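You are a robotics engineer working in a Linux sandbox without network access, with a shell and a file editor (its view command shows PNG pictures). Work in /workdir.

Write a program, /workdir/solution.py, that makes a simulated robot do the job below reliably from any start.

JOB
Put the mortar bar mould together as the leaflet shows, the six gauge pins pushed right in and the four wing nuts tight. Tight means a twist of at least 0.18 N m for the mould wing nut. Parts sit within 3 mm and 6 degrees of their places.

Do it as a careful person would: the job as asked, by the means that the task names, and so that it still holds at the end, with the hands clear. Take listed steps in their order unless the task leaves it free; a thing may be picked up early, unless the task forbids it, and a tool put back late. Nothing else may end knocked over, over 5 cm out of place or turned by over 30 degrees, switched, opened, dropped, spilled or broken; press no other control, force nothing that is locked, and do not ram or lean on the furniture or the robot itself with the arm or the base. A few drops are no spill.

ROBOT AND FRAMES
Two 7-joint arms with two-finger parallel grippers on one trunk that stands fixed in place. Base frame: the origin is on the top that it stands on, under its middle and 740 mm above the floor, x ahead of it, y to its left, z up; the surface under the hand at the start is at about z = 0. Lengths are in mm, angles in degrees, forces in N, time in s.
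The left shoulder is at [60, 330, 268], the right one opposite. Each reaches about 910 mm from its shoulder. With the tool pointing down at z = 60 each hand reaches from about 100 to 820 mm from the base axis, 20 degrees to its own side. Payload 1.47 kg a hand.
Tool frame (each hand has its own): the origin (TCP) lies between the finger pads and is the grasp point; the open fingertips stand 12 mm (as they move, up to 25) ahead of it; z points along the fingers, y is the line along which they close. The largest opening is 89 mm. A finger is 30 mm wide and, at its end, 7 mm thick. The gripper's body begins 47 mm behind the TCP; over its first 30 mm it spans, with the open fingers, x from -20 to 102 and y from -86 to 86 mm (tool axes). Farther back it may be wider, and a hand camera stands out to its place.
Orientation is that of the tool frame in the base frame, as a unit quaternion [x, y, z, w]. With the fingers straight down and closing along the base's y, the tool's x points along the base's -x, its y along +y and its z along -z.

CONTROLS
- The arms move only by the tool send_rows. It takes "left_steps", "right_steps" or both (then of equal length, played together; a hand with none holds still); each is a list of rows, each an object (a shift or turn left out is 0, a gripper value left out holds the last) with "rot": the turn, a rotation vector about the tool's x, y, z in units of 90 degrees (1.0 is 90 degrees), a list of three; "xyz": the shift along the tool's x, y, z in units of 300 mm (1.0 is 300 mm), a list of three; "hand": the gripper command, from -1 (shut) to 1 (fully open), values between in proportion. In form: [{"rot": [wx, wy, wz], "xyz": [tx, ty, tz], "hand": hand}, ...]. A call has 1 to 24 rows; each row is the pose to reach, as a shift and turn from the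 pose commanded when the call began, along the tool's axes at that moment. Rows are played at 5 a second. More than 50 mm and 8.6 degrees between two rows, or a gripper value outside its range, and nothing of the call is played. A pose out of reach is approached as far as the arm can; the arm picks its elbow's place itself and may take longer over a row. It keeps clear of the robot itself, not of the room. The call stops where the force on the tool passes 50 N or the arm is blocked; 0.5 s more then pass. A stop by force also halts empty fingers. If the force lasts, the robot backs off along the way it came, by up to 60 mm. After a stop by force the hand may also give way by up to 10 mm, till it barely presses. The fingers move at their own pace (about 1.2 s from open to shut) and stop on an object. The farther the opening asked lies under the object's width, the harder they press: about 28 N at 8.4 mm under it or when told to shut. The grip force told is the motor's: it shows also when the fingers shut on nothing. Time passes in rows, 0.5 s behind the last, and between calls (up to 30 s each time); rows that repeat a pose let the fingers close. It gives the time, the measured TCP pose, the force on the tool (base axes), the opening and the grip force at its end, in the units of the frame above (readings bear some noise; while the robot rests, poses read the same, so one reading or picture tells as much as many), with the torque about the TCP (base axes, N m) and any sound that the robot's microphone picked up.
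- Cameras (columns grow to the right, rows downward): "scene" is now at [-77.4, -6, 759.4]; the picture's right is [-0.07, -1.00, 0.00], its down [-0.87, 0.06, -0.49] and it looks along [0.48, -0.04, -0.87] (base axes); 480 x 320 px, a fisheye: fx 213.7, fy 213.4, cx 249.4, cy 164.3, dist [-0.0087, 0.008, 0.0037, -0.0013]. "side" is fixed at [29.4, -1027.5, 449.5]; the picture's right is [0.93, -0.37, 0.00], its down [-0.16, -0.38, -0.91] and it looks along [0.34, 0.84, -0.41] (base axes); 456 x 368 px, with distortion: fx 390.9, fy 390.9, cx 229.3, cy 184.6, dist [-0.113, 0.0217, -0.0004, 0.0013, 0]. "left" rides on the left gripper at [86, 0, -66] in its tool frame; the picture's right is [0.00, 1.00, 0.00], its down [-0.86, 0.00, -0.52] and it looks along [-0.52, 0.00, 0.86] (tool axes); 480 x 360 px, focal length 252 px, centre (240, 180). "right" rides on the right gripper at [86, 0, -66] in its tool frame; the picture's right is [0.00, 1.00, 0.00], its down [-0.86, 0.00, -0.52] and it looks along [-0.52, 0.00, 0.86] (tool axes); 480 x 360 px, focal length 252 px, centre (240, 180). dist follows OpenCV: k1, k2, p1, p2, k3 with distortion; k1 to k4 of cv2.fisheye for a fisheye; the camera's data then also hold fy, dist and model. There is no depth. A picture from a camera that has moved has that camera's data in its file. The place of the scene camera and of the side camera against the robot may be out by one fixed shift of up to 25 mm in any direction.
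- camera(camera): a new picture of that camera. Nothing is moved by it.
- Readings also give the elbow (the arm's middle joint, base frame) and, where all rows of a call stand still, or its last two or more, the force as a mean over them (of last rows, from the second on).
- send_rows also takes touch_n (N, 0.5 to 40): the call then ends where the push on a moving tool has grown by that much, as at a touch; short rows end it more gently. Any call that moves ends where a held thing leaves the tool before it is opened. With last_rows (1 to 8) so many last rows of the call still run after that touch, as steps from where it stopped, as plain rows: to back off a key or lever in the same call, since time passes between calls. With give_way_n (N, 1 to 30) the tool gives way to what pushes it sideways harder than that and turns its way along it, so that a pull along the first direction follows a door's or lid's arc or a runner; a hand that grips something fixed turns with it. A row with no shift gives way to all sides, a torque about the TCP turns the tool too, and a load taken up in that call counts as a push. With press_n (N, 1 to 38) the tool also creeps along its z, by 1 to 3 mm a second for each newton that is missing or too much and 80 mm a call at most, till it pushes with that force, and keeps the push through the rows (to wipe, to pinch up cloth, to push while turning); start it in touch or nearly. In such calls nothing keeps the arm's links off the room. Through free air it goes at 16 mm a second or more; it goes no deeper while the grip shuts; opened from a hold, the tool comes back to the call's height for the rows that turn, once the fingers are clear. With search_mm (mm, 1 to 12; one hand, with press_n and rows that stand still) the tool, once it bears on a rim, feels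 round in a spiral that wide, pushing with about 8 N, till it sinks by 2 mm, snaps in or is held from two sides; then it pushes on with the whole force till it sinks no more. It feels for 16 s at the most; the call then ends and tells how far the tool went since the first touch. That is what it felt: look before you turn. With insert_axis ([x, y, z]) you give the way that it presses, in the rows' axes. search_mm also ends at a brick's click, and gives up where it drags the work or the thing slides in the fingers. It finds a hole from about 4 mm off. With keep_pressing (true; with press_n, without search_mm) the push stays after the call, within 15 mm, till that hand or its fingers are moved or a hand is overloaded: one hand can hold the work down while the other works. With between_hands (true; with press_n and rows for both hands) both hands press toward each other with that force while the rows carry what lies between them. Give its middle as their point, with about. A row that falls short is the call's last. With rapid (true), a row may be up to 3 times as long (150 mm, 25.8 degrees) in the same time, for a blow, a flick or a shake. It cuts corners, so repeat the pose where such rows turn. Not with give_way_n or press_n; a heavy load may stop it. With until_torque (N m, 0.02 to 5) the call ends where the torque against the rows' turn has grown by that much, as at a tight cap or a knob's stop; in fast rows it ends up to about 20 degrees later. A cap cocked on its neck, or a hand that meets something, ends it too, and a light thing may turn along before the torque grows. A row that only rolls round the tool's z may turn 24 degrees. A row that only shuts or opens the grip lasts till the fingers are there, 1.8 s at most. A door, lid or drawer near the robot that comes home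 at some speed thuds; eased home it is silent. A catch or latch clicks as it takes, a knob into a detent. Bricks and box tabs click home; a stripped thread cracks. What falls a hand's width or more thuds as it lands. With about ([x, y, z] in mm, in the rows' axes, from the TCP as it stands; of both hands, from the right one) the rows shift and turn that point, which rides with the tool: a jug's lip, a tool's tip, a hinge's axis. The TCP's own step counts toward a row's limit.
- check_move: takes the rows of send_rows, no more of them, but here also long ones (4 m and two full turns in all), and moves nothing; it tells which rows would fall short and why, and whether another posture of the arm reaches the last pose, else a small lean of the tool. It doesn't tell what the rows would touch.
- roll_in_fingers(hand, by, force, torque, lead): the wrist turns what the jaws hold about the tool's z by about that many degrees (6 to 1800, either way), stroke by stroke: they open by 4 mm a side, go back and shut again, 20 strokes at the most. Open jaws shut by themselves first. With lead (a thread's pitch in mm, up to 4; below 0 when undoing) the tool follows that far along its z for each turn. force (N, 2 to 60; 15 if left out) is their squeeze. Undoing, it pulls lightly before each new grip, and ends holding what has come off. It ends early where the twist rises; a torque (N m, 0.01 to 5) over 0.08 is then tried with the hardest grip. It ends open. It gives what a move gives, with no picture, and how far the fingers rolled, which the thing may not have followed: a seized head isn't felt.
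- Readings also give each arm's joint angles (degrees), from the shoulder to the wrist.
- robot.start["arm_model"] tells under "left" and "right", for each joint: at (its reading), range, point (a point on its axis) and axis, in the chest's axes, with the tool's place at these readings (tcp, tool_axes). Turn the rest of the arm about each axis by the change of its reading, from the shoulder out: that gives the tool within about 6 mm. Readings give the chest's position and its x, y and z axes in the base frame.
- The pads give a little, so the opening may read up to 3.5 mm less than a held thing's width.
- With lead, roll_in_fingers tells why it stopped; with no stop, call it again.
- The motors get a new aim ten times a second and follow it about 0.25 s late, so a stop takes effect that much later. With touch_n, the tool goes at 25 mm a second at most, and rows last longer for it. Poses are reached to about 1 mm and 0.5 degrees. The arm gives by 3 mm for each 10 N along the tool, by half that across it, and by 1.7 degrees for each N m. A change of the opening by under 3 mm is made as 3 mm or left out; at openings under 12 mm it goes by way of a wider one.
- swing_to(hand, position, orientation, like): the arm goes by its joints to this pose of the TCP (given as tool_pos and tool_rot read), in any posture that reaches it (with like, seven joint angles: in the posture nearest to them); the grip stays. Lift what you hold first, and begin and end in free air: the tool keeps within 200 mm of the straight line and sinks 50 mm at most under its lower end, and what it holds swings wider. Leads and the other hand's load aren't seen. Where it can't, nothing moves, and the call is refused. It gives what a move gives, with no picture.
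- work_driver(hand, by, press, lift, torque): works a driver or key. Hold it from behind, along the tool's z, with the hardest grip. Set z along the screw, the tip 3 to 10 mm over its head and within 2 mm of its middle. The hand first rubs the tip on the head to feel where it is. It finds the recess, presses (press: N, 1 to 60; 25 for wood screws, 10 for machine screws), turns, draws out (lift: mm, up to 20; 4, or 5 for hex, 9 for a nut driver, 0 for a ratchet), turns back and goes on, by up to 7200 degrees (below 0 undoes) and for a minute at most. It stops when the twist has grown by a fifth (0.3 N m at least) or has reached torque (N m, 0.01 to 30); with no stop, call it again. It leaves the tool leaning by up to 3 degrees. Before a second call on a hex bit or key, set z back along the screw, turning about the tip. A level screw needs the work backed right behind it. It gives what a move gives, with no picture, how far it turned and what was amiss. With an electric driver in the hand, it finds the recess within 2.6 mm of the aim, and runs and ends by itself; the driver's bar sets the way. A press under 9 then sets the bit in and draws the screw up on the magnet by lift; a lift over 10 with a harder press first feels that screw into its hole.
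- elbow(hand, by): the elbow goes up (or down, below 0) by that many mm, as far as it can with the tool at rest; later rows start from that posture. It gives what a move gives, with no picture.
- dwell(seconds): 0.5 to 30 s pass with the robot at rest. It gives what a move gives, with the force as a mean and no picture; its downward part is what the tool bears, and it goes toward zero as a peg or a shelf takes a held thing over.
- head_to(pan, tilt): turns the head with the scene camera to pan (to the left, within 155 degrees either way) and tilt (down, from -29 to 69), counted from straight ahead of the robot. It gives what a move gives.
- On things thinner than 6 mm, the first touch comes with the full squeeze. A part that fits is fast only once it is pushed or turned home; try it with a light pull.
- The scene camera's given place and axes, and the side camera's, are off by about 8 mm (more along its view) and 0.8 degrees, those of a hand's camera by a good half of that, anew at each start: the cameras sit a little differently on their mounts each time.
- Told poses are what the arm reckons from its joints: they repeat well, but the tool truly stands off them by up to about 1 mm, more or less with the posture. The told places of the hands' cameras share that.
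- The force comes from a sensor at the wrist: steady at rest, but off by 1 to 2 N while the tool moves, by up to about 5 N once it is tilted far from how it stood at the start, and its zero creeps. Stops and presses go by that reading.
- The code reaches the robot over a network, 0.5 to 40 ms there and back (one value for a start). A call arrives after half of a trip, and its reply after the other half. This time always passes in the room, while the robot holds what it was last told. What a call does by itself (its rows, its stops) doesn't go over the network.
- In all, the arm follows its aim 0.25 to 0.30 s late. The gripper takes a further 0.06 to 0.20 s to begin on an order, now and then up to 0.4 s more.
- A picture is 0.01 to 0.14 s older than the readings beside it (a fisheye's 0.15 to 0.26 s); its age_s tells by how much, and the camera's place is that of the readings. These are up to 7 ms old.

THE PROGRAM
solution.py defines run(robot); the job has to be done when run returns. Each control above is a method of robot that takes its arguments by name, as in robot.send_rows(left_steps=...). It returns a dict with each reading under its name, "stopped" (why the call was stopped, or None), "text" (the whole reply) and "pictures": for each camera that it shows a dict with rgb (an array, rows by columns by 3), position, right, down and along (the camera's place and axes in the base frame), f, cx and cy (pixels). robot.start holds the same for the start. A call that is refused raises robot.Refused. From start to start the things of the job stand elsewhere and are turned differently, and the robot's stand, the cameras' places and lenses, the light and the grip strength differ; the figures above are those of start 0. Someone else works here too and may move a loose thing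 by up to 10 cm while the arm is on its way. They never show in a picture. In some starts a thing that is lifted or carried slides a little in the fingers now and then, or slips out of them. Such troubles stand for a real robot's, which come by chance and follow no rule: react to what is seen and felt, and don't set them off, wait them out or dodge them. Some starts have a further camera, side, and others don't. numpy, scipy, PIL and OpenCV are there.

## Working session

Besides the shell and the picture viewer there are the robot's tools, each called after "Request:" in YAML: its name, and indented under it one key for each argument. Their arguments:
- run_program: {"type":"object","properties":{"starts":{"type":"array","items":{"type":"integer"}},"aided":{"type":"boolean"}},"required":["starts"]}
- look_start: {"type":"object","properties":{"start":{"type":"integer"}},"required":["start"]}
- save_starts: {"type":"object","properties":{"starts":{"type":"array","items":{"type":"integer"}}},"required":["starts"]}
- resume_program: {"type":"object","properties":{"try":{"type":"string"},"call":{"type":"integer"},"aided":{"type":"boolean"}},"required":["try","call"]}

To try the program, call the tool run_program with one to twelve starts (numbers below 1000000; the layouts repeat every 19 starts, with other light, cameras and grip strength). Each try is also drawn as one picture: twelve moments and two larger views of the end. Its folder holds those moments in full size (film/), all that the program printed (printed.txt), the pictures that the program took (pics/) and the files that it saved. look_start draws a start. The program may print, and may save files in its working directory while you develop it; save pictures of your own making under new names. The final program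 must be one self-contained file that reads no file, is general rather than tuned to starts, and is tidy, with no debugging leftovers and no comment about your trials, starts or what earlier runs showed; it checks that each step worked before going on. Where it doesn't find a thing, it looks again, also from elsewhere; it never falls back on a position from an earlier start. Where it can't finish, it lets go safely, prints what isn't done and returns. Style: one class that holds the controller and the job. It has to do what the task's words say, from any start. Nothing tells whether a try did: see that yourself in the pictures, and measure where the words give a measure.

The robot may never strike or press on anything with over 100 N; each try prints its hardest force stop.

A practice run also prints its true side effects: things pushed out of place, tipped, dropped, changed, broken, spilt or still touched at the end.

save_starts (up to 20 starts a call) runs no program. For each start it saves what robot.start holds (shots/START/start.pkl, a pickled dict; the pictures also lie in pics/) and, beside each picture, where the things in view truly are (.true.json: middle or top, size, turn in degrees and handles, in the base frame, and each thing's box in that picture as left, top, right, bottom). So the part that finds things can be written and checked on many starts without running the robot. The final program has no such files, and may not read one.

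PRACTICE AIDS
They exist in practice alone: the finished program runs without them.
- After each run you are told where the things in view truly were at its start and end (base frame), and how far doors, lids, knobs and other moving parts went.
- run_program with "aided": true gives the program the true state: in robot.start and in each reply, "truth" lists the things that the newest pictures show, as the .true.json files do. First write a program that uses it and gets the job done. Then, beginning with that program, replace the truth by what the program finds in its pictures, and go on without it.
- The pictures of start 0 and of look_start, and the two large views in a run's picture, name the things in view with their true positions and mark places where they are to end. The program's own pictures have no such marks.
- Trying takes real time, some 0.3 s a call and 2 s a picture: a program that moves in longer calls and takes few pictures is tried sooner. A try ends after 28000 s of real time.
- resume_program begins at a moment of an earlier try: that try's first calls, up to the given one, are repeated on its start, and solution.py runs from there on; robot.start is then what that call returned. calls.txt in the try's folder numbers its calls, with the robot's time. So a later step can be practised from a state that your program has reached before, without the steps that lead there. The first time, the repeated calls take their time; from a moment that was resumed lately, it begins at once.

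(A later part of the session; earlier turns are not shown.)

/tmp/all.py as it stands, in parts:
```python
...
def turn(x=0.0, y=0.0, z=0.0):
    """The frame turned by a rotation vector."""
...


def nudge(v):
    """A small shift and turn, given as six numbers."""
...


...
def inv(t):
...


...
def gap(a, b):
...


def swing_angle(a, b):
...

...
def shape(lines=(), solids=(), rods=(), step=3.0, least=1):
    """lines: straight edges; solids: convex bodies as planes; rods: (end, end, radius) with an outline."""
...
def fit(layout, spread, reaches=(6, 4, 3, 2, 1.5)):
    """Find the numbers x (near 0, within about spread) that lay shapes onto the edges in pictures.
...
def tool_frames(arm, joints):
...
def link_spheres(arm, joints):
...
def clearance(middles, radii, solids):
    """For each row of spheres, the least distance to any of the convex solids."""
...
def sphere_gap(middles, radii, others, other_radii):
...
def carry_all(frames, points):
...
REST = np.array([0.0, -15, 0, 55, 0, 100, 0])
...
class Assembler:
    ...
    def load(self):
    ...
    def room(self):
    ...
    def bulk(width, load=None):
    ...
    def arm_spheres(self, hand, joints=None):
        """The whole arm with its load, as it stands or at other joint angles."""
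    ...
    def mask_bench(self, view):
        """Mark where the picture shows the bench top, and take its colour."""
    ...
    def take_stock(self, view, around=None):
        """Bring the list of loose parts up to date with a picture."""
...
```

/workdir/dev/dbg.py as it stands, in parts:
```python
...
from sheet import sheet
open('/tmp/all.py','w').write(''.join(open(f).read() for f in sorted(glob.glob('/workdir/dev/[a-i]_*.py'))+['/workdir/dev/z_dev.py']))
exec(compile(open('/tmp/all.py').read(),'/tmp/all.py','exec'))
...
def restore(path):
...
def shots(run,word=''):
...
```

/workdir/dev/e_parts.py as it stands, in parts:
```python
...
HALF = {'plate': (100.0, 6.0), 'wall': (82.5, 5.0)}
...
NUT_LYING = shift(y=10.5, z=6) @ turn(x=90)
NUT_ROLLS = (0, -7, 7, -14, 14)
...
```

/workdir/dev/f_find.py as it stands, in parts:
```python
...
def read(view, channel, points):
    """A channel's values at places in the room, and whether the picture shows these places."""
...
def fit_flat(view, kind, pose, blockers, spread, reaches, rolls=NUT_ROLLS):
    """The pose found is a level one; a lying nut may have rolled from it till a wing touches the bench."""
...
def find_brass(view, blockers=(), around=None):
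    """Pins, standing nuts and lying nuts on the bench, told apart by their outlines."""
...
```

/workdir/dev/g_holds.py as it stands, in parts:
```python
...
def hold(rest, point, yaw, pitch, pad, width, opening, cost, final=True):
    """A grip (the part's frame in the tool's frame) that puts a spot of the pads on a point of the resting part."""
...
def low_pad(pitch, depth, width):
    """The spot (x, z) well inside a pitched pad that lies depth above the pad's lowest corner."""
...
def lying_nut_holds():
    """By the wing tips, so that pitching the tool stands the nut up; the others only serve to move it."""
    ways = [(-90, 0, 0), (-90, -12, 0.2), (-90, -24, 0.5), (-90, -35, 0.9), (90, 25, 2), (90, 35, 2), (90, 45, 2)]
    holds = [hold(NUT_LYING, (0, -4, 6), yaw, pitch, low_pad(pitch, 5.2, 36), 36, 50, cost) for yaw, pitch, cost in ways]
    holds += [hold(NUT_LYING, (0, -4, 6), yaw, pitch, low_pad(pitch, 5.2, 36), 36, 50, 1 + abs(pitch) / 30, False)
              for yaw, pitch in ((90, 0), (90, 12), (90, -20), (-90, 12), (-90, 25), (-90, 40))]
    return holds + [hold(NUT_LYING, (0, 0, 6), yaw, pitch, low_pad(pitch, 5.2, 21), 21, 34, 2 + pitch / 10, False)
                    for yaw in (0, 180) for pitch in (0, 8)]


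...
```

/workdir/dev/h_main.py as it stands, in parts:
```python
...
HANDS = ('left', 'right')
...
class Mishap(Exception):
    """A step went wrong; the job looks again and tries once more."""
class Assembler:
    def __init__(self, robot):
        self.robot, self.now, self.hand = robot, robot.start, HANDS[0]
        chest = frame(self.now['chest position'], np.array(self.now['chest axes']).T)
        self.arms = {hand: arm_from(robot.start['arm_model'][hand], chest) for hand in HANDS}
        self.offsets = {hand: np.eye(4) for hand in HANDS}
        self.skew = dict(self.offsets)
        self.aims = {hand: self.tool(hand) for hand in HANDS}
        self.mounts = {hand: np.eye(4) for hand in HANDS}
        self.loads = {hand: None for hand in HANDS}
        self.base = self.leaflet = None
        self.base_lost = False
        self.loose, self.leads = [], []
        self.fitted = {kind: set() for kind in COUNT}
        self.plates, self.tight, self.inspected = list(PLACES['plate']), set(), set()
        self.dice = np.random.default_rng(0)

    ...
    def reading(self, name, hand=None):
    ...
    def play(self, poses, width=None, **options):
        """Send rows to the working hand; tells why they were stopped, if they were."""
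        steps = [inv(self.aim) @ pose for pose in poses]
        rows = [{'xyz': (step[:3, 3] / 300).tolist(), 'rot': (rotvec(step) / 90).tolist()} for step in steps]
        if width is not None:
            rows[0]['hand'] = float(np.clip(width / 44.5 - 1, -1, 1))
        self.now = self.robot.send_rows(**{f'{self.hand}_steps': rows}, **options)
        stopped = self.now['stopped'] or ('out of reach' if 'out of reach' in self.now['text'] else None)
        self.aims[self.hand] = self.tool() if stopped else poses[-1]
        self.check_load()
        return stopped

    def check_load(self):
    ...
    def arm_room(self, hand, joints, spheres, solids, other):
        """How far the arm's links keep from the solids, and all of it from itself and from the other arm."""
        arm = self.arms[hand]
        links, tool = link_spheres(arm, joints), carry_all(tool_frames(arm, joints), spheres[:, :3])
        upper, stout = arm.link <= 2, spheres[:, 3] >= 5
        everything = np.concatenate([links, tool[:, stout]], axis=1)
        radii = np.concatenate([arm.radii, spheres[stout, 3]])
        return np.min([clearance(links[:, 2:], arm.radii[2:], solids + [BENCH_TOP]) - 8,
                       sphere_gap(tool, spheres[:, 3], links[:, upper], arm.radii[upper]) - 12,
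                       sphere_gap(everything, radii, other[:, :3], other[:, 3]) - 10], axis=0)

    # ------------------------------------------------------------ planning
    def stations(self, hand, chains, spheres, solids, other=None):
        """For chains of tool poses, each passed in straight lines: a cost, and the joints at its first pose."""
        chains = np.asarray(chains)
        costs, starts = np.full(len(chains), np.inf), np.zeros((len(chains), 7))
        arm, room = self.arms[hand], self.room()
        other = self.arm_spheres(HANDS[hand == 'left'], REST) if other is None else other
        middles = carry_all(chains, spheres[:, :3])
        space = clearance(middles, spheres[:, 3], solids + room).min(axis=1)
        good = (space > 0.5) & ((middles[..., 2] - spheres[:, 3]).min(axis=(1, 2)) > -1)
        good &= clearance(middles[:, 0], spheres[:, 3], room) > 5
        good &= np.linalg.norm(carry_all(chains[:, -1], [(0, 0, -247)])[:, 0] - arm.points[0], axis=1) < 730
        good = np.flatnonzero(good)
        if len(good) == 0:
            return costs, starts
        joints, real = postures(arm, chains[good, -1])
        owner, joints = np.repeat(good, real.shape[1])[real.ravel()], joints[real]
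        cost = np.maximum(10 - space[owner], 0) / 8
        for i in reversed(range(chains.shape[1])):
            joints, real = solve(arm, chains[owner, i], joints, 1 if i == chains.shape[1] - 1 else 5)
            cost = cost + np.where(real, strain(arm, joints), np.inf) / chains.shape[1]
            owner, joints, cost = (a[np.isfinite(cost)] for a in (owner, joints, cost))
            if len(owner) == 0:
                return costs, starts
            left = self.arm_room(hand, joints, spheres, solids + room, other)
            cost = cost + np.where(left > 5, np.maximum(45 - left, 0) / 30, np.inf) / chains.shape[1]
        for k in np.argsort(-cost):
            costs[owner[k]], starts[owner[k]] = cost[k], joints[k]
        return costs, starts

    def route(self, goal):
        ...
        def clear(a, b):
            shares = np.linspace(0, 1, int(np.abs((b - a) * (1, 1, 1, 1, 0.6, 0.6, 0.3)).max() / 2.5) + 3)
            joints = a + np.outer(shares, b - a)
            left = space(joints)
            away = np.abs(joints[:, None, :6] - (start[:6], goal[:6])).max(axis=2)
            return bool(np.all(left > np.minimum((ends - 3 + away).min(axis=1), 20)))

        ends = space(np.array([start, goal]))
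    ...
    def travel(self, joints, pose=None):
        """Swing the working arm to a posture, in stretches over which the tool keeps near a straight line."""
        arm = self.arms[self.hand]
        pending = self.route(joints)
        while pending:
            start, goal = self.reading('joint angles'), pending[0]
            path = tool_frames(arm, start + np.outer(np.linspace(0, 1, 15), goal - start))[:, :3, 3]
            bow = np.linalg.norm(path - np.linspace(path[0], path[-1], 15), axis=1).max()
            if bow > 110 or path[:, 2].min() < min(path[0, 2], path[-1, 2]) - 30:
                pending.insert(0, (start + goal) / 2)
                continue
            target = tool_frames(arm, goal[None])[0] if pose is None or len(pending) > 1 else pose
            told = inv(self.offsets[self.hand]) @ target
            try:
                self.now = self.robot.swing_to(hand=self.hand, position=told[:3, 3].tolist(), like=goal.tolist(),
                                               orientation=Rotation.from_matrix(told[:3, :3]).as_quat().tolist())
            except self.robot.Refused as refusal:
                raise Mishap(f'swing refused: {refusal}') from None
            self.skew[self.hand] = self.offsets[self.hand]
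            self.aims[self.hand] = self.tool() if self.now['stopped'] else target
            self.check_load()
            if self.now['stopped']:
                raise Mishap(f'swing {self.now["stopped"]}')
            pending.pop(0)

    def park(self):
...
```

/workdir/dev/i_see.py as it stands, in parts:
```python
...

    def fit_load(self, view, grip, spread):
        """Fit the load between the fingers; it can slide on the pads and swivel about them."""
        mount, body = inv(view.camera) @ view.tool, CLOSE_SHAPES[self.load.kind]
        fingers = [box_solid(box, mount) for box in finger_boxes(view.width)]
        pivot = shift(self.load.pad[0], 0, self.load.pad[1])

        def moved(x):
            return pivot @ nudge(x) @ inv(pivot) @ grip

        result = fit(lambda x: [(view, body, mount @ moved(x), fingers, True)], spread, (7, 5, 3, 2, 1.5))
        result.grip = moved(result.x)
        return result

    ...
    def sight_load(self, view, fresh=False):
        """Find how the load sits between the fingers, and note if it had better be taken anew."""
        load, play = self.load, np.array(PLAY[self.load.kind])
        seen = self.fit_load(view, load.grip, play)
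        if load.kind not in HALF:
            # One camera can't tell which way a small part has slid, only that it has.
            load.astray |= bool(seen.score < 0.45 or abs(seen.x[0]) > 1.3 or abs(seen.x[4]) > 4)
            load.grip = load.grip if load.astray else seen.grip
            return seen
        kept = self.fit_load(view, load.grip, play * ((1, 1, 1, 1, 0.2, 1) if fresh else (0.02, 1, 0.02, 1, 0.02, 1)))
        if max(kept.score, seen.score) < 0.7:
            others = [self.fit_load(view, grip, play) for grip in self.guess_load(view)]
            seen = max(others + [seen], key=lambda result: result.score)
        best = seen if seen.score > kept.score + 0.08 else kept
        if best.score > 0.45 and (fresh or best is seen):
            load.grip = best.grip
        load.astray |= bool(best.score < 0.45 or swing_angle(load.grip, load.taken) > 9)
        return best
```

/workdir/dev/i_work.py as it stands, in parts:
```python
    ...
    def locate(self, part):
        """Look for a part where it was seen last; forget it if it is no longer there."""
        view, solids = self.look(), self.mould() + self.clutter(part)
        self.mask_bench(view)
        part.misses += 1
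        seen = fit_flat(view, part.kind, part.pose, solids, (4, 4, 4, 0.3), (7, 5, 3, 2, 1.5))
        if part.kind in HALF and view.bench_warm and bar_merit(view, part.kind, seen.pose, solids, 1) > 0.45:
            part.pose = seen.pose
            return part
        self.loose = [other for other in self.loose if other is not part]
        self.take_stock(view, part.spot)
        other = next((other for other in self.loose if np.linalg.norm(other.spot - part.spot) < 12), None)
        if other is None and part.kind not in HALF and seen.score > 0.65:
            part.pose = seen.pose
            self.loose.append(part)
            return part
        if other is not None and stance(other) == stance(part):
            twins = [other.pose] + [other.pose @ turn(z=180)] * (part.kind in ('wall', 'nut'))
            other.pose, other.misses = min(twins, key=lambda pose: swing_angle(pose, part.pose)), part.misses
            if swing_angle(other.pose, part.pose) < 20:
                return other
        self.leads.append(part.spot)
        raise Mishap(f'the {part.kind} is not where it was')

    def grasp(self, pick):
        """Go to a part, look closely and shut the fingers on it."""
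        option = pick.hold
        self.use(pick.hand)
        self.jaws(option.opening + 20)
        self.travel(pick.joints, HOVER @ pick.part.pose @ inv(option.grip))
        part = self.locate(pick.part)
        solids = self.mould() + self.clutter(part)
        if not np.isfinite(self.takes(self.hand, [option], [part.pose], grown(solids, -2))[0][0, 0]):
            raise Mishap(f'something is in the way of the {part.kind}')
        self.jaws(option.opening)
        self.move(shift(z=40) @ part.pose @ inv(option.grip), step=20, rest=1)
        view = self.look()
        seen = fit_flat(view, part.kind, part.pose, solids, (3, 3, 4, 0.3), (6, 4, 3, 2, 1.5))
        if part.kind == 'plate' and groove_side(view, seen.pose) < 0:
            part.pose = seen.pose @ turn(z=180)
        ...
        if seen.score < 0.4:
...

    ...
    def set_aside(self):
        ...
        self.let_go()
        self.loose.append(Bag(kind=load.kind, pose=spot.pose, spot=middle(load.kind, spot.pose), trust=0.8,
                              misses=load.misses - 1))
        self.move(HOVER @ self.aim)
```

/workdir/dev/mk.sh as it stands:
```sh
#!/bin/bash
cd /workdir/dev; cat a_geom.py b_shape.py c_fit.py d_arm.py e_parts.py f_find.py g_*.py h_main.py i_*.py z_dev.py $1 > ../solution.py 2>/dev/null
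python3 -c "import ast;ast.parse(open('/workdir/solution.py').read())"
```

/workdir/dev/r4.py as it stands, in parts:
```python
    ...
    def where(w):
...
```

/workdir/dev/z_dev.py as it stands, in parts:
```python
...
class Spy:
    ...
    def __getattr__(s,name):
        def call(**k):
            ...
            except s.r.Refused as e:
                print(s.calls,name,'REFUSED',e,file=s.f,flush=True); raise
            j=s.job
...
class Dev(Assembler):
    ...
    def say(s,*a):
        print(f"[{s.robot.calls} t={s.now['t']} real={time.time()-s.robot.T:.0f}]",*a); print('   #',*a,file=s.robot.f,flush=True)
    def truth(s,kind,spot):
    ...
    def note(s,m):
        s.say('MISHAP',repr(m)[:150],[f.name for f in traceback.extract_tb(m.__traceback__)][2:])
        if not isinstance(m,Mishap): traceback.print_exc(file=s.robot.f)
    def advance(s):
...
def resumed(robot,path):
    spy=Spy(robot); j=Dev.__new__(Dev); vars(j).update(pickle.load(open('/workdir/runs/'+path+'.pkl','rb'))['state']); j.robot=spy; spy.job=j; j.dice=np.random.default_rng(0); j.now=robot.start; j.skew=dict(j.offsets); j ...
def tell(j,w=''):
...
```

View /workdir/pics/s.png

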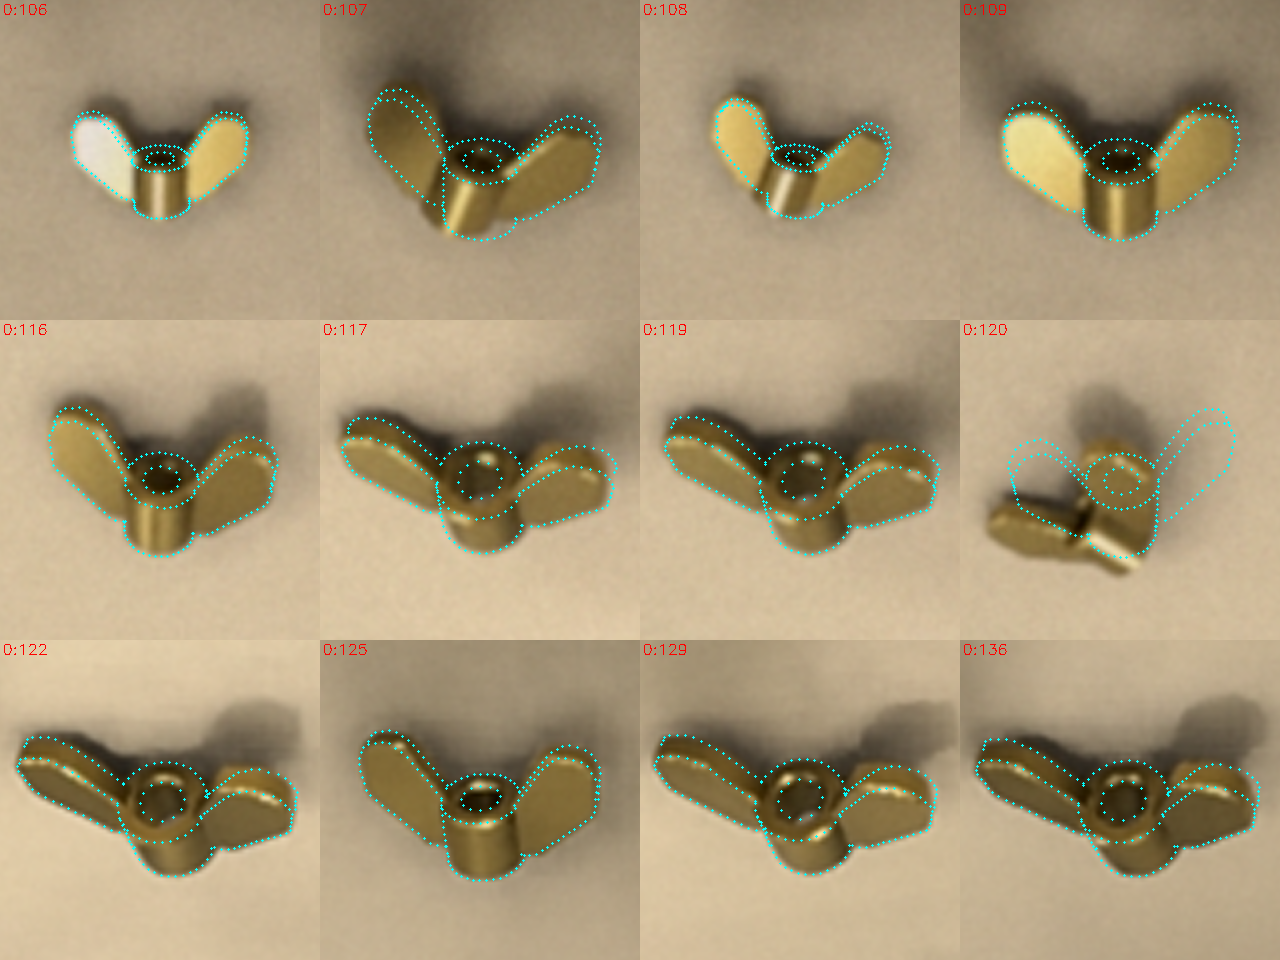

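```bash
cd /workdir/dev && cat > ed.py <<'E'
def sub(f,a,b,n=1):
    s=open(f).read(); assert s.count(a)>=1,(f,a); open(f,'w').write(s.replace(a,b) if n==0 else s.replace(a,b,n))
E
python3 - <<'E'
from ed import sub
sub('g_holds.py','''    holds = [hold(NUT_LYING, (0, -4, 6), yaw, pitch, low_pad(pitch, 5.2, 36), 36, 50, cost) for yaw, pitch, cost in ways]
    holds += [hold(NUT_LYING, (0, -4, 6), yaw, pitch, low_pad(pitch, 5.2, 36), 36, 50, 1 + abs(pitch) / 30, False)
              for yaw, pitch in ((90, 0), (90, 12), (90, -20), (-90, 12), (-90, 25), (-90, 40))]
    return holds + [hold(NUT_LYING, (0, 0, 6), yaw, pitch, low_pad(pitch, 5.2, 21), 21, 34, 2 + pitch / 10, False)
                    for yaw in (0, 180) for pitch in (0, 8)]
''','''    moves = [(90, 0, 1), (90, 12, 1.5), (90, -20, 2), (-90, 12, 1.5), (-90, 25, 2.2), (-90, 40, 3)]
    holds = [hold(NUT_LYING, (0, -4.5, 3), yaw, pitch, low_pad(pitch, 3.3, 36), 36, 50, cost, (yaw, pitch, cost) in ways)
             for yaw, pitch, cost in ways + moves]
    return holds + [hold(NUT_LYING, (0, 0, 3), yaw, pitch, low_pad(pitch, 3.3, 21), 21, 34, 2 + pitch / 10, False)
                    for yaw in (0, 180) for pitch in (0, 8)]
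''')
sub('g_holds.py','''    ways = [(-90, 0, 0), (-90, -12, 0.2), (-90, -24, 0.5), (-90, -35, 0.9), (90, 25, 2), (90, 35, 2), (90, 45, 2)]''',
'''    ways = [(-90, 0, 0), (-90, -12, 0.3), (-90, -24, 1), (-90, -35, 2), (90, 25, 3), (90, 35, 3), (90, 45, 4)]''')
sub('i_see.py','''    def fit_load(self, view, grip, spread):''','''    def fit_load(self, view, grip, spread, roll=0.0):''')
sub('i_see.py','''            return pivot @ nudge(x) @ inv(pivot) @ grip

        result = fit(lambda x: [(view, body, mount @ moved(x), fingers, True)], spread, (7, 5, 3, 2, 1.5))
''','''            return pivot @ nudge(x[:6]) @ inv(pivot) @ grip

        result = fit(lambda x: [(view, body, mount @ moved(x) @ turn(z=roll + sum(x[6:])), fingers, True)],
                     spread, (7, 5, 3, 2, 1.5))
''')
sub('i_see.py','''        seen = self.fit_load(view, load.grip, play)
        if load.kind not in HALF:''','''        rolls, spread = (NUT_ROLLS, np.append(play, 3)) if load.stance == 'lying nut' else ((0,), play)
        seen = max((self.fit_load(view, load.grip, spread, roll) for roll in rolls), key=lambda result: result.score)
        if load.kind not in HALF:''')
sub('i_work.py','''        self.take_stock(view, part.spot)
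        other = next((other for other in self.loose if np.linalg.norm(other.spot - part.spot) < 12), None)
        if other is None and part.kind not in HALF and seen.score > 0.65:
            part.pose = seen.pose
            self.loose.append(part)
            return part
''','''        self.take_stock(view, part.spot)
        other = next((other for other in self.loose if np.linalg.norm(other.spot - part.spot) < 12), None)
        if part.kind not in HALF and seen.score > max(0.65, other.score + 0.1 if other else 0):
            part.pose = seen.pose
            self.loose = [rest for rest in self.loose if rest is not other] + [part]
            return part
''')
sub('i_work.py','''        seen = fit_flat(view, part.kind, part.pose, solids, (3, 3, 4, 0.3), (6, 4, 3, 2, 1.5))
''','''        self.mask_bench(view)
        guesses = find_brass(view, solids, part.spot) if part.kind not in HALF and view.bench_warm else []
        guesses = [guess.pose for guess in guesses + [part] if guess.kind == part.kind
                   and gap(guess.pose, part.pose) < 8 and swing_angle(guess.pose, part.pose) < 20]
        seen = max((fit_flat(view, part.kind, pose, solids, (3, 3, 4, 0.3), (6, 4, 3, 2, 1.5)) for pose in guesses),
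                   key=lambda found: found.score)
''')
sub('i_work.py','''trust=0.8,
                              misses''','''trust=0.8,
                              score=0.0, misses''')
E
cat > t11.py <<'E'
from dbg import *
p=shots('027_start1','level_bar')[-1]; j,v,d=restore(p); j.loads['right']=None; j.fitted['wall']={0,1,3}
for q in ([87,2,0,129,0,48,-10],[77,8,1,125,0,48,-10]):
    arm=j.arms['right']; J=np.array([q],float); spheres=j.bulk(48); other=j.arm_spheres('left',REST)
    links, tool = link_spheres(arm, J), carry_all(tool_frames(arm, J), spheres[:, :3])
    print(tool_frames(arm,J)[0].round(2))
    print(links[0].round().tolist())
    for k,s in enumerate(j.room()): print(k,clearance(links[:,2:],arm.radii[2:],[s]).round(),clearance(tool,spheres[:,3],[s]).round(),end=' | ')
    print(); print('other',sphere_gap(links,arm.radii,other[:,:3],other[:,3]),sphere_gap(tool,spheres[:,3],other[:,:3],other[:,3]))
print(arm.limits)
E
python3 t11.py; grep -h -B1 -A3 -i "short" ../runs/028_start3/printed.txt | cut -c1-400 | head -30; cat r7.py
```

```text
[[ -0.12   0.99   0.    83.7 ]
 [  0.99   0.12   0.02 121.66]
 [  0.02   0.    -1.   147.38]
 [  0.     0.     0.     1.  ]]
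[[60.0, -330.0, 268.0], [-8.0, -326.0, 268.0], [-5.0, -323.0, 368.0], [60.0, -325.0, 408.0], [60.0, -322.0, 488.0], [63.0, -267.0, 559.0], [125.0, -271.0, 559.0], [131.0, -164.0, 568.0], [71.0, -121.0, 534.0], [74.0, -64.0, 485.0], [122.0, -14.0, 439.0], [127.0, 39.0, 393.0], [80.0, 42.0, 393.0]]
0 [232.] [63.] | 1 [231.] [68.] | 2 [90.] [84.] | 3 [311.] [135.] | 4 [337.] [196.] | 5 [945.] [976.] | 6 [184.] [53.] | 7 [339.] [120.] | 8 [301.] [148.] | 9 [103.] [322.] | 10 [306.] [307.] | 11 [268.] [365.] | 
other [137.8] [8.04]
[[  0.04   1.    -0.01 157.03]
 [  1.    -0.04  -0.02 127.58]
 [ -0.02  -0.01  -1.   125.9 ]
 [  0.     0.     0.     1.  ]]
[[60.0, -330.0, 268.0], [-6.0, -315.0, 268.0], [-0.0, -302.0, 367.0], [64.0, -311.0, 407.0], [67.0, -300.0, 486.0], [80.0, -239.0, 551.0], [141.0, -252.0, 551.0], [163.0, -147.0, 556.0], [110.0, -97.0, 521.0], [122.0, -43.0, 469.0], [176.0, -2.0, 422.0], [190.0, 47.0, 374.0], [143.0, 57.0, 374.0]]
0 [231.] [90.] | 1 [212.] [71.] | 2 [143.] [123.] | 3 [288.] [84.] | 4 [321.] [187.] | 5 [895.] [902.] | 6 [193.] [78.] | 7 [320.] [129.] | 8 [282.] [123.] | 9 [102.] [356.] | 10 [305.] [341.] | 11 [267.] [374.] | 
other [142.5] [65.26]
[[-175.  175.]
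 [-116.  118.]
 [-175.  175.]
 [  -3.  181.]
 [-175.  175.]
 [ -95.  178.]
 [-175.  175.]]
  NO  [ 83.   4.   0. 126.  -1.  50. -12.] it found no way there; nothing moved
    right hand would fall short: row 1 (row 1: the arm would meet the other arm; short by 7.0 mm and 0.0 degrees; no clear posture reaches the last pose from here; it does with the tool turned by [-2.0, 15.0, 0.0] degrees about the base axes)
  NO  [ 87.   2.   0. 129.   0.  48. -10.] it found no way there; nothing moved
    right hand would fall short: row 1 (row 1: the arm would meet the other arm; short by 39.0 mm and 2.0 degrees; no clear posture reaches the last pose from here; it does with the tool turned by [-4.0, 30.0, 1.0] degrees about the base axes)
left [ 90.   7.   2. 129. -59.  71. 134.] [ 74.  -7.   0. 143.  -9.  79. -10.]
  ok  [ 74.  -7.   0. 143.  -9.  79. -10.] [ 76.  -7.  -2. 143.  -9.  79. -10.]
def run(robot):
    spy=Spy(robot); j=Dev(spy); spy.job=j
    for h in HANDS: j.hand=h; j.park()
    def sw(q):
        T=tool_frames(j.arms[j.hand],np.array([q],float))[0]
        try: j.now=robot.swing_to(hand=j.hand,position=T[:3,3].tolist(),like=[float(v) for v in q],orientation=Rotation.from_matrix(T[:3,:3]).as_quat().tolist()); j.aims[j.hand]=T; print('  ok ',np.round(q),j.reading('joint angles').round()); return True
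        except robot.Refused as e: print('  NO ',np.round(q),e); return False
    for hand,a,b in (('right',[22,54,-4,59,-39,17,51],[23,35,0,103,-112,-44,61]),('right',[47,24,3,97,-10,70,-35],[87,2,0,129,0,48,-10]),('left',[90,7,2,129,-59,71,134],[74,-7,0,143,-9,79,-10])):
        a,b=np.array(a,float),np.array(b,float); print(hand,a,b)
        try:
            j.use(hand); j.jaws(40); j.travel(a)
        except Mishap as m: print(m); continue
        if not sw(b):
            for s in (.25,.5,.75,.9,1):
                if not sw(a+s*(b-a)):
                    T=tool_frames(j.arms[hand],np.array([a+s*(b-a)]))[0]; st=inv(j.aim)@T
                    print('   ',robot.check_move(**{hand+'_steps':[{'xyz':(st[:3,3]/300).tolist(),'rot':(rotvec(st)/90).tolist()}]})['text'][:260])
```

```bash
cd /workdir/dev && cut -c1-330 ../runs/028_start3/printed.txt; grep -h -B3 -A2 REFUSED ../runs/027_start*/trace.txt | cut -c1-220 | head -60
```

```text
right [ 22.  54.  -4.  59. -39.  17.  51.] [  23.   35.    0.  103. -112.  -44.   61.]
swing stopped (right hand): the force on the tool passed its limit at 50 N (the readings are from after the stop); the commanded pose is now the measured one
right [ 47.  24.   3.  97. -10.  70. -35.] [ 87.   2.   0. 129.   0.  48. -10.]
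  NO  [ 87.   2.   0. 129.   0.  48. -10.] it found no way there; nothing moved
  ok  [ 57.  18.   2. 105.  -8.  64. -29.] [ 56.  18.   3. 105.  -8.  64. -28.]
  ok  [ 67.  13.   2. 113.  -5.  59. -22.] [ 66.  13.   3. 113.  -5.  59. -22.]
  ok  [ 77.   8.   1. 121.  -2.  54. -16.] [ 70.   8.   8. 121.  -4.  54. -15.]
  NO  [ 83.   4.   0. 126.  -1.  50. -12.] it found no way there; nothing moved
    right hand would fall short: row 1 (row 1: the arm would meet the other arm; short by 7.0 mm and 0.0 degrees; no clear posture reaches the last pose from here; it does with the tool turned by [-2.0, 15.0, 0.0] degrees about the base axes)
  NO  [ 87.   2.   0. 129.   0.  48. -10.] it found no way there; nothing moved
    right hand would fall short: row 1 (row 1: the arm would meet the other arm; short by 39.0 mm and 2.0 degrees; no clear posture reaches the last pose from here; it does with the tool turned by [-4.0, 30.0, 1.0] degrees about the base axes)
left [ 90.   7.   2. 129. -59.  71. 134.] [ 74.  -7.   0. 143.  -9.  79. -10.]
  ok  [ 74.  -7.   0. 143.  -9.  79. -10.] [ 76.  -7.  -2. 143.  -9.  79. -10.]
60 swing_to left 0 {} t 97.5 [411.9, 330.1, 736.2] F [-0.1, 1.0, -0.6] T [-0.12, -0.09, -0.09] w 88.0 0.0 q [1, -15, -1, 55, 0, 100, -90]  
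61 send_rows right 1 {} t 99.3 [412.3, -329.6, 736.3] F [-0.3, 0.0, -0.1] T [0.02, -0.07, -0.02] w 87.5 0.2 q [0, -15, 0, 55, 0, 100, 90]  
62 swing_to right 0 {} t 104.3 [150.2, -202.4, 847.5] F [0.2, -0.5, 0.5] T [-0.01, 0.02, -0.01] w 87.5 0.0 q [57, -34, 5, 52, -10, 100, 98]  
63 swing_to REFUSED it found no way there; nothing moved
64 swing_to right 0 {} t 106.4 [-5.8, -79.4, 676.3] F [0.0, -0.3, 1.2] T [-0.05, -0.01, -0.02] w 87.5 0.1 q [87, -34, 11, 76, -2, 104, 114]  
65 swing_to right 0 {} t 108.0 [-169.1, -182.8, 489.5] F [-0.4, 0.0, -0.1] T [0.01, -0.07, -0.01] w 87.5 0.1 q [120, -33, 17, 101, 5, 109, 131]  
--
329 camera right v084 ['fit_next', 'pick_up', 'pick_up']
   # load wall 0.89 55  [-0.2  0.2 -0.   0.   0.  -0. ] err[-1.1 -0.4 -0.5] yaw-0.4 tilt0
330 swing_to right 0 {} t 591.0 [858.3, -37.6, 224.4] F [-0.6, 1.1, -4.4] T [-0.09, 0.04, -0.18] w 10.0 28.3 q [22, 54, -4, 59, -39, 17, 51]  
331 swing_to REFUSED it found no way there; nothing moved
   # MISHAP Mishap('swing refused: it found no way there; nothing moved') ['advance', 'fit_next', 'deliver', 'travel']
332 swing_to REFUSED it found no way there; nothing moved
   # MISHAP Mishap('swing refused: it found no way there; nothing moved') ['advance', 'fit_next', 'deliver', 'travel']
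333 swing_to REFUSED it found no way there; nothing moved
   # MISHAP Mishap('swing refused: it found no way there; nothing moved') ['advance', 'fit_next', 'deliver', 'travel']
334 swing_to REFUSED it found no way there; nothing moved
   # MISHAP Mishap('swing refused: it found no way there; nothing moved') ['advance', 'fit_next', 'deliver', 'travel']
   # ASIDE wall False 5
--
   # STEP fit_next ('wall',) True 673.8
   # DRAG wall
377 send_rows right 1 {} t 680.7 [428.3, 52.3, 149.9] F [-0.3, 1.0, 0.4] T [-0.12, -0.07, 0.03] w 47.5 0.0 q [47, 24, 3, 97, -10, 70, -35]  
378 swing_to REFUSED it found no way there; nothing moved
   # MISHAP Mishap('swing refused: it found no way there; nothing moved') ['advance', 'fit_next', 'drag', 'drag', 'grasp', 'travel']
   # DRAG wall
379 swing_to REFUSED it found no way there; nothing moved
   # MISHAP Mishap('swing refused: it found no way there; nothing moved') ['advance', 'fit_next', 'drag', 'drag', 'grasp', 'travel']
   # DRAG wall
380 swing_to REFUSED it found no way there; nothing moved
   # MISHAP Mishap('swing refused: it found no way there; nothing moved') ['advance', 'fit_next', 'drag', 'drag', 'grasp', 'travel']
   # DRAG wall
381 swing_to REFUSED it found no way there; nothing moved
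   # MISHAP Mishap('swing refused: it found no way there; nothing moved') ['advance', 'fit_next', 'drag', 'drag', 'grasp', 'travel']
   # DRAG wall
382 swing_to REFUSED it found no way there; nothing moved
   # MISHAP Mishap('swing refused: it found no way there; nothing moved') ['advance', 'fit_next', 'drag', 'drag', 'grasp', 'travel']
   # DRAG wall
383 swing_to REFUSED it found no way there; nothing moved
   # MISHAP Mishap('swing refused: it found no way there; nothing moved') ['advance', 'fit_next', 'drag', 'drag', 'grasp', 'travel']
   # DRAG wall
384 swing_to REFUSED it found no way there; nothing moved
   # MISHAP Mishap('swing refused: it found no way there; nothing moved') ['advance', 'fit_next', 'drag', 'drag', 'grasp', 'travel']
   # DRAG wall
385 swing_to REFUSED it found no way there; nothing moved
   # MISHAP Mishap('swing refused: it found no way there; nothing moved') ['advance', 'fit_next', 'drag', 'drag', 'grasp', 'travel']
   # DRAG wall
386 swing_to REFUSED it found no way there; nothing moved
   # MISHAP Mishap('swing refused: it found no way there; nothing moved') ['advance', 'fit_next', 'drag', 'drag', 'grasp', 'travel']
   # DRAG wall
387 swing_to REFUSED it found no way there; nothing moved
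   # MISHAP Mishap('swing refused: it found no way there; nothing moved') ['advance', 'fit_next', 'drag', 'drag', 'grasp', 'travel']
   # DRAG wall
388 swing_to REFUSED it found no way there; nothing moved
   # MISHAP Mishap('swing refused: it found no way there; nothing moved') ['advance', 'fit_next', 'drag', 'drag', 'grasp', 'travel']
   # DRAG wall
389 swing_to REFUSED it found no way there; nothing moved
   # MISHAP Mishap('swing refused: it found no way there; nothing moved') ['advance', 'fit_next', 'drag', 'drag', 'grasp', 'travel']
   # DRAG wall
390 swing_to REFUSED it found no way there; nothing moved
```

```bash
cd /workdir/dev && python3 - <<'E'
from ed import sub
sub('h_main.py','''other[:, :3], other[:, 3]) - 10], axis=0)
''','''other[:, :3], other[:, 3]) - 50], axis=0)

    def setbacks(self, hand, joints):
        """How often a move to about these postures has failed."""
        return sum((np.abs(joints - failed)[:, :6].max(axis=1) < 12 for failed in self.failed[hand]), np.zeros(len(joints)))
''')
sub('h_main.py','''            cost = cost + np.where(left > 5, np.maximum(45 - left, 0) / 30, np.inf) / chains.shape[1]
''','''            cost = cost + np.where(left > 5, np.maximum(45 - left, 0) / 30, np.inf) / chains.shape[1]
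            cost = cost + 3 * self.setbacks(hand, joints)
''')
sub('h_main.py','''            return bool(np.all(left > np.minimum((ends - 3 + away).min(axis=1), 20)))
''','''            shunned = self.setbacks(self.hand, joints[away.min(axis=1) > 25]).any()
            return not shunned and bool(np.all(left > np.minimum((ends - 3 + away).min(axis=1), 20)))
''')
sub('h_main.py','''            except self.robot.Refused as refusal:
                raise Mishap(f'swing refused: {refusal}') from None
''','''            except self.robot.Refused as refusal:
                if np.abs(goal - start).max() > 20:
                    pending.insert(0, (start + goal) / 2)
                    continue
                self.failed[self.hand] += [goal, joints]
                raise Mishap(f'swing refused: {refusal}') from None
''')
sub('h_main.py','''            if self.now['stopped']:
                raise Mishap(f'swing {self.now["stopped"]}')
''','''            if self.now['stopped']:
                self.failed[self.hand] += [self.reading('joint angles'), joints]
                raise Mishap(f'swing {self.now["stopped"]}')
''')
sub('h_main.py','''        self.aims[self.hand] = self.tool() if stopped else poses[-1]
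''','''        self.aims[self.hand] = self.tool() if stopped else poses[-1]
        if stopped == 'out of reach':
            self.failed[self.hand].append(self.reading('joint angles'))
''')
sub('h_main.py','''        self.base = self.leaflet = None
''','''        self.failed = {hand: [] for hand in HANDS}
        self.base = self.leaflet = None
''')
sub('z_dev.py','''print(s.calls,name,'REFUSED',e,file=s.f,flush=True)''','''print(s.calls,name,'REFUSED',e,np.round(k.get('like',[])),np.round(k.get('position',[])),file=s.f,flush=True)''')
sub('z_dev.py','''j.robot=spy; spy.job=j; j.dice''','''vars(j).setdefault('failed',{h:[] for h in HANDS}); j.robot=spy; spy.job=j; j.dice''')
sub('dbg.py','''j.dice=np.random.default_rng(0)''','''j.dice=np.random.default_rng(0); vars(j).setdefault('failed',{h:[] for h in HANDS})''')
sub('z_dev.py','''        s.say('MISHAP',repr(m)[:150],[f.name for f in traceback.extract_tb(m.__traceback__)][2:])
''','''        print('   # MISHAP',repr(m)[:150],[f.name for f in traceback.extract_tb(m.__traceback__)][3:],file=s.robot.f,flush=True)
''')
sub('z_dev.py','''        print(f"[{s.robot.calls} t={s.now['t']} real={time.time()-s.robot.T:.0f}]",*a); print('   #',*a,file=s.robot.f,flush=True)''','''        print('   #',*a,f"[{s.robot.calls} t={s.now['t']} real={time.time()-s.robot.T:.0f}]",file=s.robot.f,flush=True)''')
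E
cat t4.py; grep -h "out of reach" ../runs/027_start*/trace.txt | cut -c1-250 | head -5;  grep -h -B16 "wall did not go in" ../runs/027_start[02]/trace.txt | sed -E "s/ q \[[^]]*\]//; s/send_rows //; s/, /,/g" | cut -c1-150 | head -75
```

```text
"offline: plan the whole job on true layouts"
from dbg import *
LF=pickle.load(open('leaflets.pkl','rb'))
KIND={v:k for k,v in NAMES.items()}
def setup(s):
    j=Dev(Bag(start=dict(S(s)))); j.leaflet=LF[s]@shift(x=10)
    for t in layout(s):
        c=flat(*t['centre'][:2],t['yaw'])
        if t['name']=='mould base': j.base=c
        elif t['name'] in KIND:
            k=KIND[t['name']]; p={'plate':c@turn(z=90),'wall':c,'pin':c@shift(-4,0,7),'nut':c@NUT_LYING if t['tilt']>45 else c}[k]
            j.loose.append(Bag(kind=k,pose=p,trust=1,misses=0))
    for h in HANDS: j.now[h+'_joint angles']=REST; j.now[h+'_width']=40
    return j
def go(j,q):
    try: r=len(j.route(q))
    except Mishap: r='NOROUTE'
    j.now[j.hand+'_joint angles']=q; return r
for s in map(int,sys.argv[1:]):
    j=setup(s); T=time.time(); out=[]
    if j.missing('nut')>0: j.loose.append(Bag(kind='nut',pose=flat(*j.free_spots(60)[0][:2],40)@NUT_LYING,trust=1,misses=0))
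    for kind in COUNT:
        for _ in range(12):
            if len(j.fitted[kind])==COUNT[kind]: break
            p=j.plan(kind)
            if p is None: out.append(f'NOPICK {kind} {[q.pose[:2,3] for q in j.loose if q.kind==kind]}'); break
            if p.hand!=j.hand: go(j,REST); j.hand=p.hand
            r=go(j,p.joints); j.loose=[q for q in j.loose if q is not p.part]
            if p.slide is not None:
                p.part.pose=p.part.pose@p.slide; j.loose.append(p.part); out.append(f'DRAG{p.hand[0]}({p.cost:.0f},{p.slide[:2,3].round()},{heading(p.slide):.0f})[{r}]'); continue
            L=j.loads[j.hand]=Bag(**vars(p.hold),kind=kind,stance=stance(p.part))
            seats,c,q=j.puts(j.hand,kind,[L]); k=[h is p.hold for h in HOLDS[L.stance]].index(True)
            if np.isfinite(c.min()):
                b=c[0].argmin(); r2=go(j,q[0,b]); j.fitted[kind].add(seats[b][0]); out.append(f'{L.stance[:2]}{p.hand[0].upper()}{k}({p.cost:.0f},{c.min():.0f})'+('' if r in(1,2,3) and r2 in(1,2,3) else f'[{r},{r2}]'))
            else:
                try: e=j.plan_relay()
                except Mishap as m: out.append(str(m)); j.loads[j.hand]=None; break
                r2=go(j,e.joints); j.loose.append(Bag(kind=kind,pose=e.pose,trust=1,misses=0)); out.append(f'RELAY-{L.stance[:2]}{p.hand[0].upper()}{k}({p.cost:.0f},{e.cost:.0f})'+('' if r in(1,2,3) and r2 in(1,2,3) else f'[{r},{r2}]'))
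            j.loads[j.hand]=None
    print(s,f'{time.time()-T:.0f}s',*out,flush=True)
191 left 24 {'touch_n': 9} t 319.8 [286.7,10.9,50.1] F [0.5,-1.1,-6.2] T [0.05,0.01,0.05] w 10.0 27.4 stopped in row 19 (left hand): the force on the 
192 camera left v052 ['sink_bar','level_bar','level_bar']
   # load wall 0.88 59  [-0.5  0.  -0.1 -0.  -0.1 -0.1] err[9.8 1.2 1.5] yaw0.5 tilt0
   # height 3.1
193 left 5 {} t 321.4 [286.9,10.8,52.6] F [0.2,-0.2,-5.7] T [0.01,0.04,0.0] w 10.0 27.8  
194 left 1 {} t 322.2 [286.9,10.7,52.6] F [0.0,-0.1,-5.9] T [-0.01,0.01,0.0] w 10.0 27.7  
195 left 24 {'touch_n': 9} t 325.7 [287.0,10.5,50.0] F [-1.5,1.0,-1.0] T [0.13,0.07,0.13] w 10.0 27.5 stopped in row 15 (left hand): the force on the 
196 camera left v053 ['sink_bar','level_bar','level_bar']
   # load wall 0.87 61  [ 0.2 -0.1  0.2 -0.   0.2 -0. ] err[10.5  1.1  1. ] yaw0.3 tilt0
   # height 2.3
197 left 5 {} t 327.4 [286.7,10.4,50.0] F [0.5,2.8,-2.4] T [0.04,0.27,0.07] w 10.0 27.9  
198 left 1 {} t 328.2 [286.4,10.7,50.3] F [0.3,0.0,-6.3] T [0.07,0.01,0.15] w 10.0 27.7  
199 left 24 {} t 333.6 [286.2,10.7,60.7] F [-0.3,0.8,-5.9] T [0.0,0.04,0.06] w 10.0 27.9  
200 left 24 {} t 338.9 [286.2,10.8,71.5] F [-0.1,0.5,-6.1] T [0.01,0.07,0.04] w 10.0 28.4  
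201 left 24 {} t 344.3 [286.3,10.6,83.0] F [-0.2,0.5,-6.2] T [0.01,0.03,0.03] w 10.0 28.3  
202 left 24 {} t 349.7 [286.2,11.0,94.1] F [-0.1,0.3,-6.1] T [-0.06,0.01,-0.01] w 10.0 27.4  
   # MISHAP Mishap('the wall did not go in') ['advance','fit_next','deliver','lower_bar']
203 left 7 {'touch_n': 20} t 351.7 [286.1,10.7,126.2] F [0.1,0.1,-5.9] T [-0.03,0.02,-0.01] w 10.0 27.9  
204 swing_to left 0 {} t 352.7 [298.7,38.2,124.4] F [0.5,-0.4,-6.1] T [0.06,0.09,-0.02] w 10.0 28.2  
205 camera left v054 ['advance','fit_next','deliver']
   # load wall 0.86 61  same err[10.3  1.4  1.6] yaw0.1 tilt1
   # mould 0.85 621 [ 0.57  0.23  0.04 -0.26 -0.36  0.02  0.15 -0.27  0.03  0.06] err[ -1.1  -1.1 -33.3] yaw-0.7 tilt0
206 left 4 {} t 354.3 [275.3,9.1,94.2] F [0.0,0.2,-5.7] T [-0.03,0.01,-0.01] w 10.0 27.8  
207 left 3 {} t 355.4 [275.4,9.1,90.6] F [0.1,0.1,-5.8] T [-0.02,0.02,0.0] w 10.0 28.7  
208 left 24 {} t 360.8 [275.3,9.4,86.9] F [-0.9,0.4,-2.7] T [-0.07,0.27,-0.05] w 10.0 27.6  
209 left 24 {'touch_n': 9} t 366.2 [274.8,8.4,83.6] F [-0.6,-0.7,-2.0] T [-0.11,0.33,0.03] w 10.0 27.9  
210 camera left v055 ['sink_bar','level_bar','level_bar']
   # load wall 0.86 63  [-11.2   0.2   2.2   0.   -5.5   0.1] err[-2.4 -1.9  0.6] yaw0.3 tilt5
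211 left 8 {} t 369.0 [272.6,8.1,91.1] F [0.5,0.4,-4.1] T [-0.11,0.18,0.0] w 10.0 28.0  
   # height 42.0
212 left 24 {} t 374.4 [272.3,8.3,101.4] F [0.2,0.1,-6.0] T [-0.03,0.04,0.0] w 10.0 27.9  
   # MISHAP Mishap('the wall did not go in') ['advance','fit_next','deliver','lower_bar']
```

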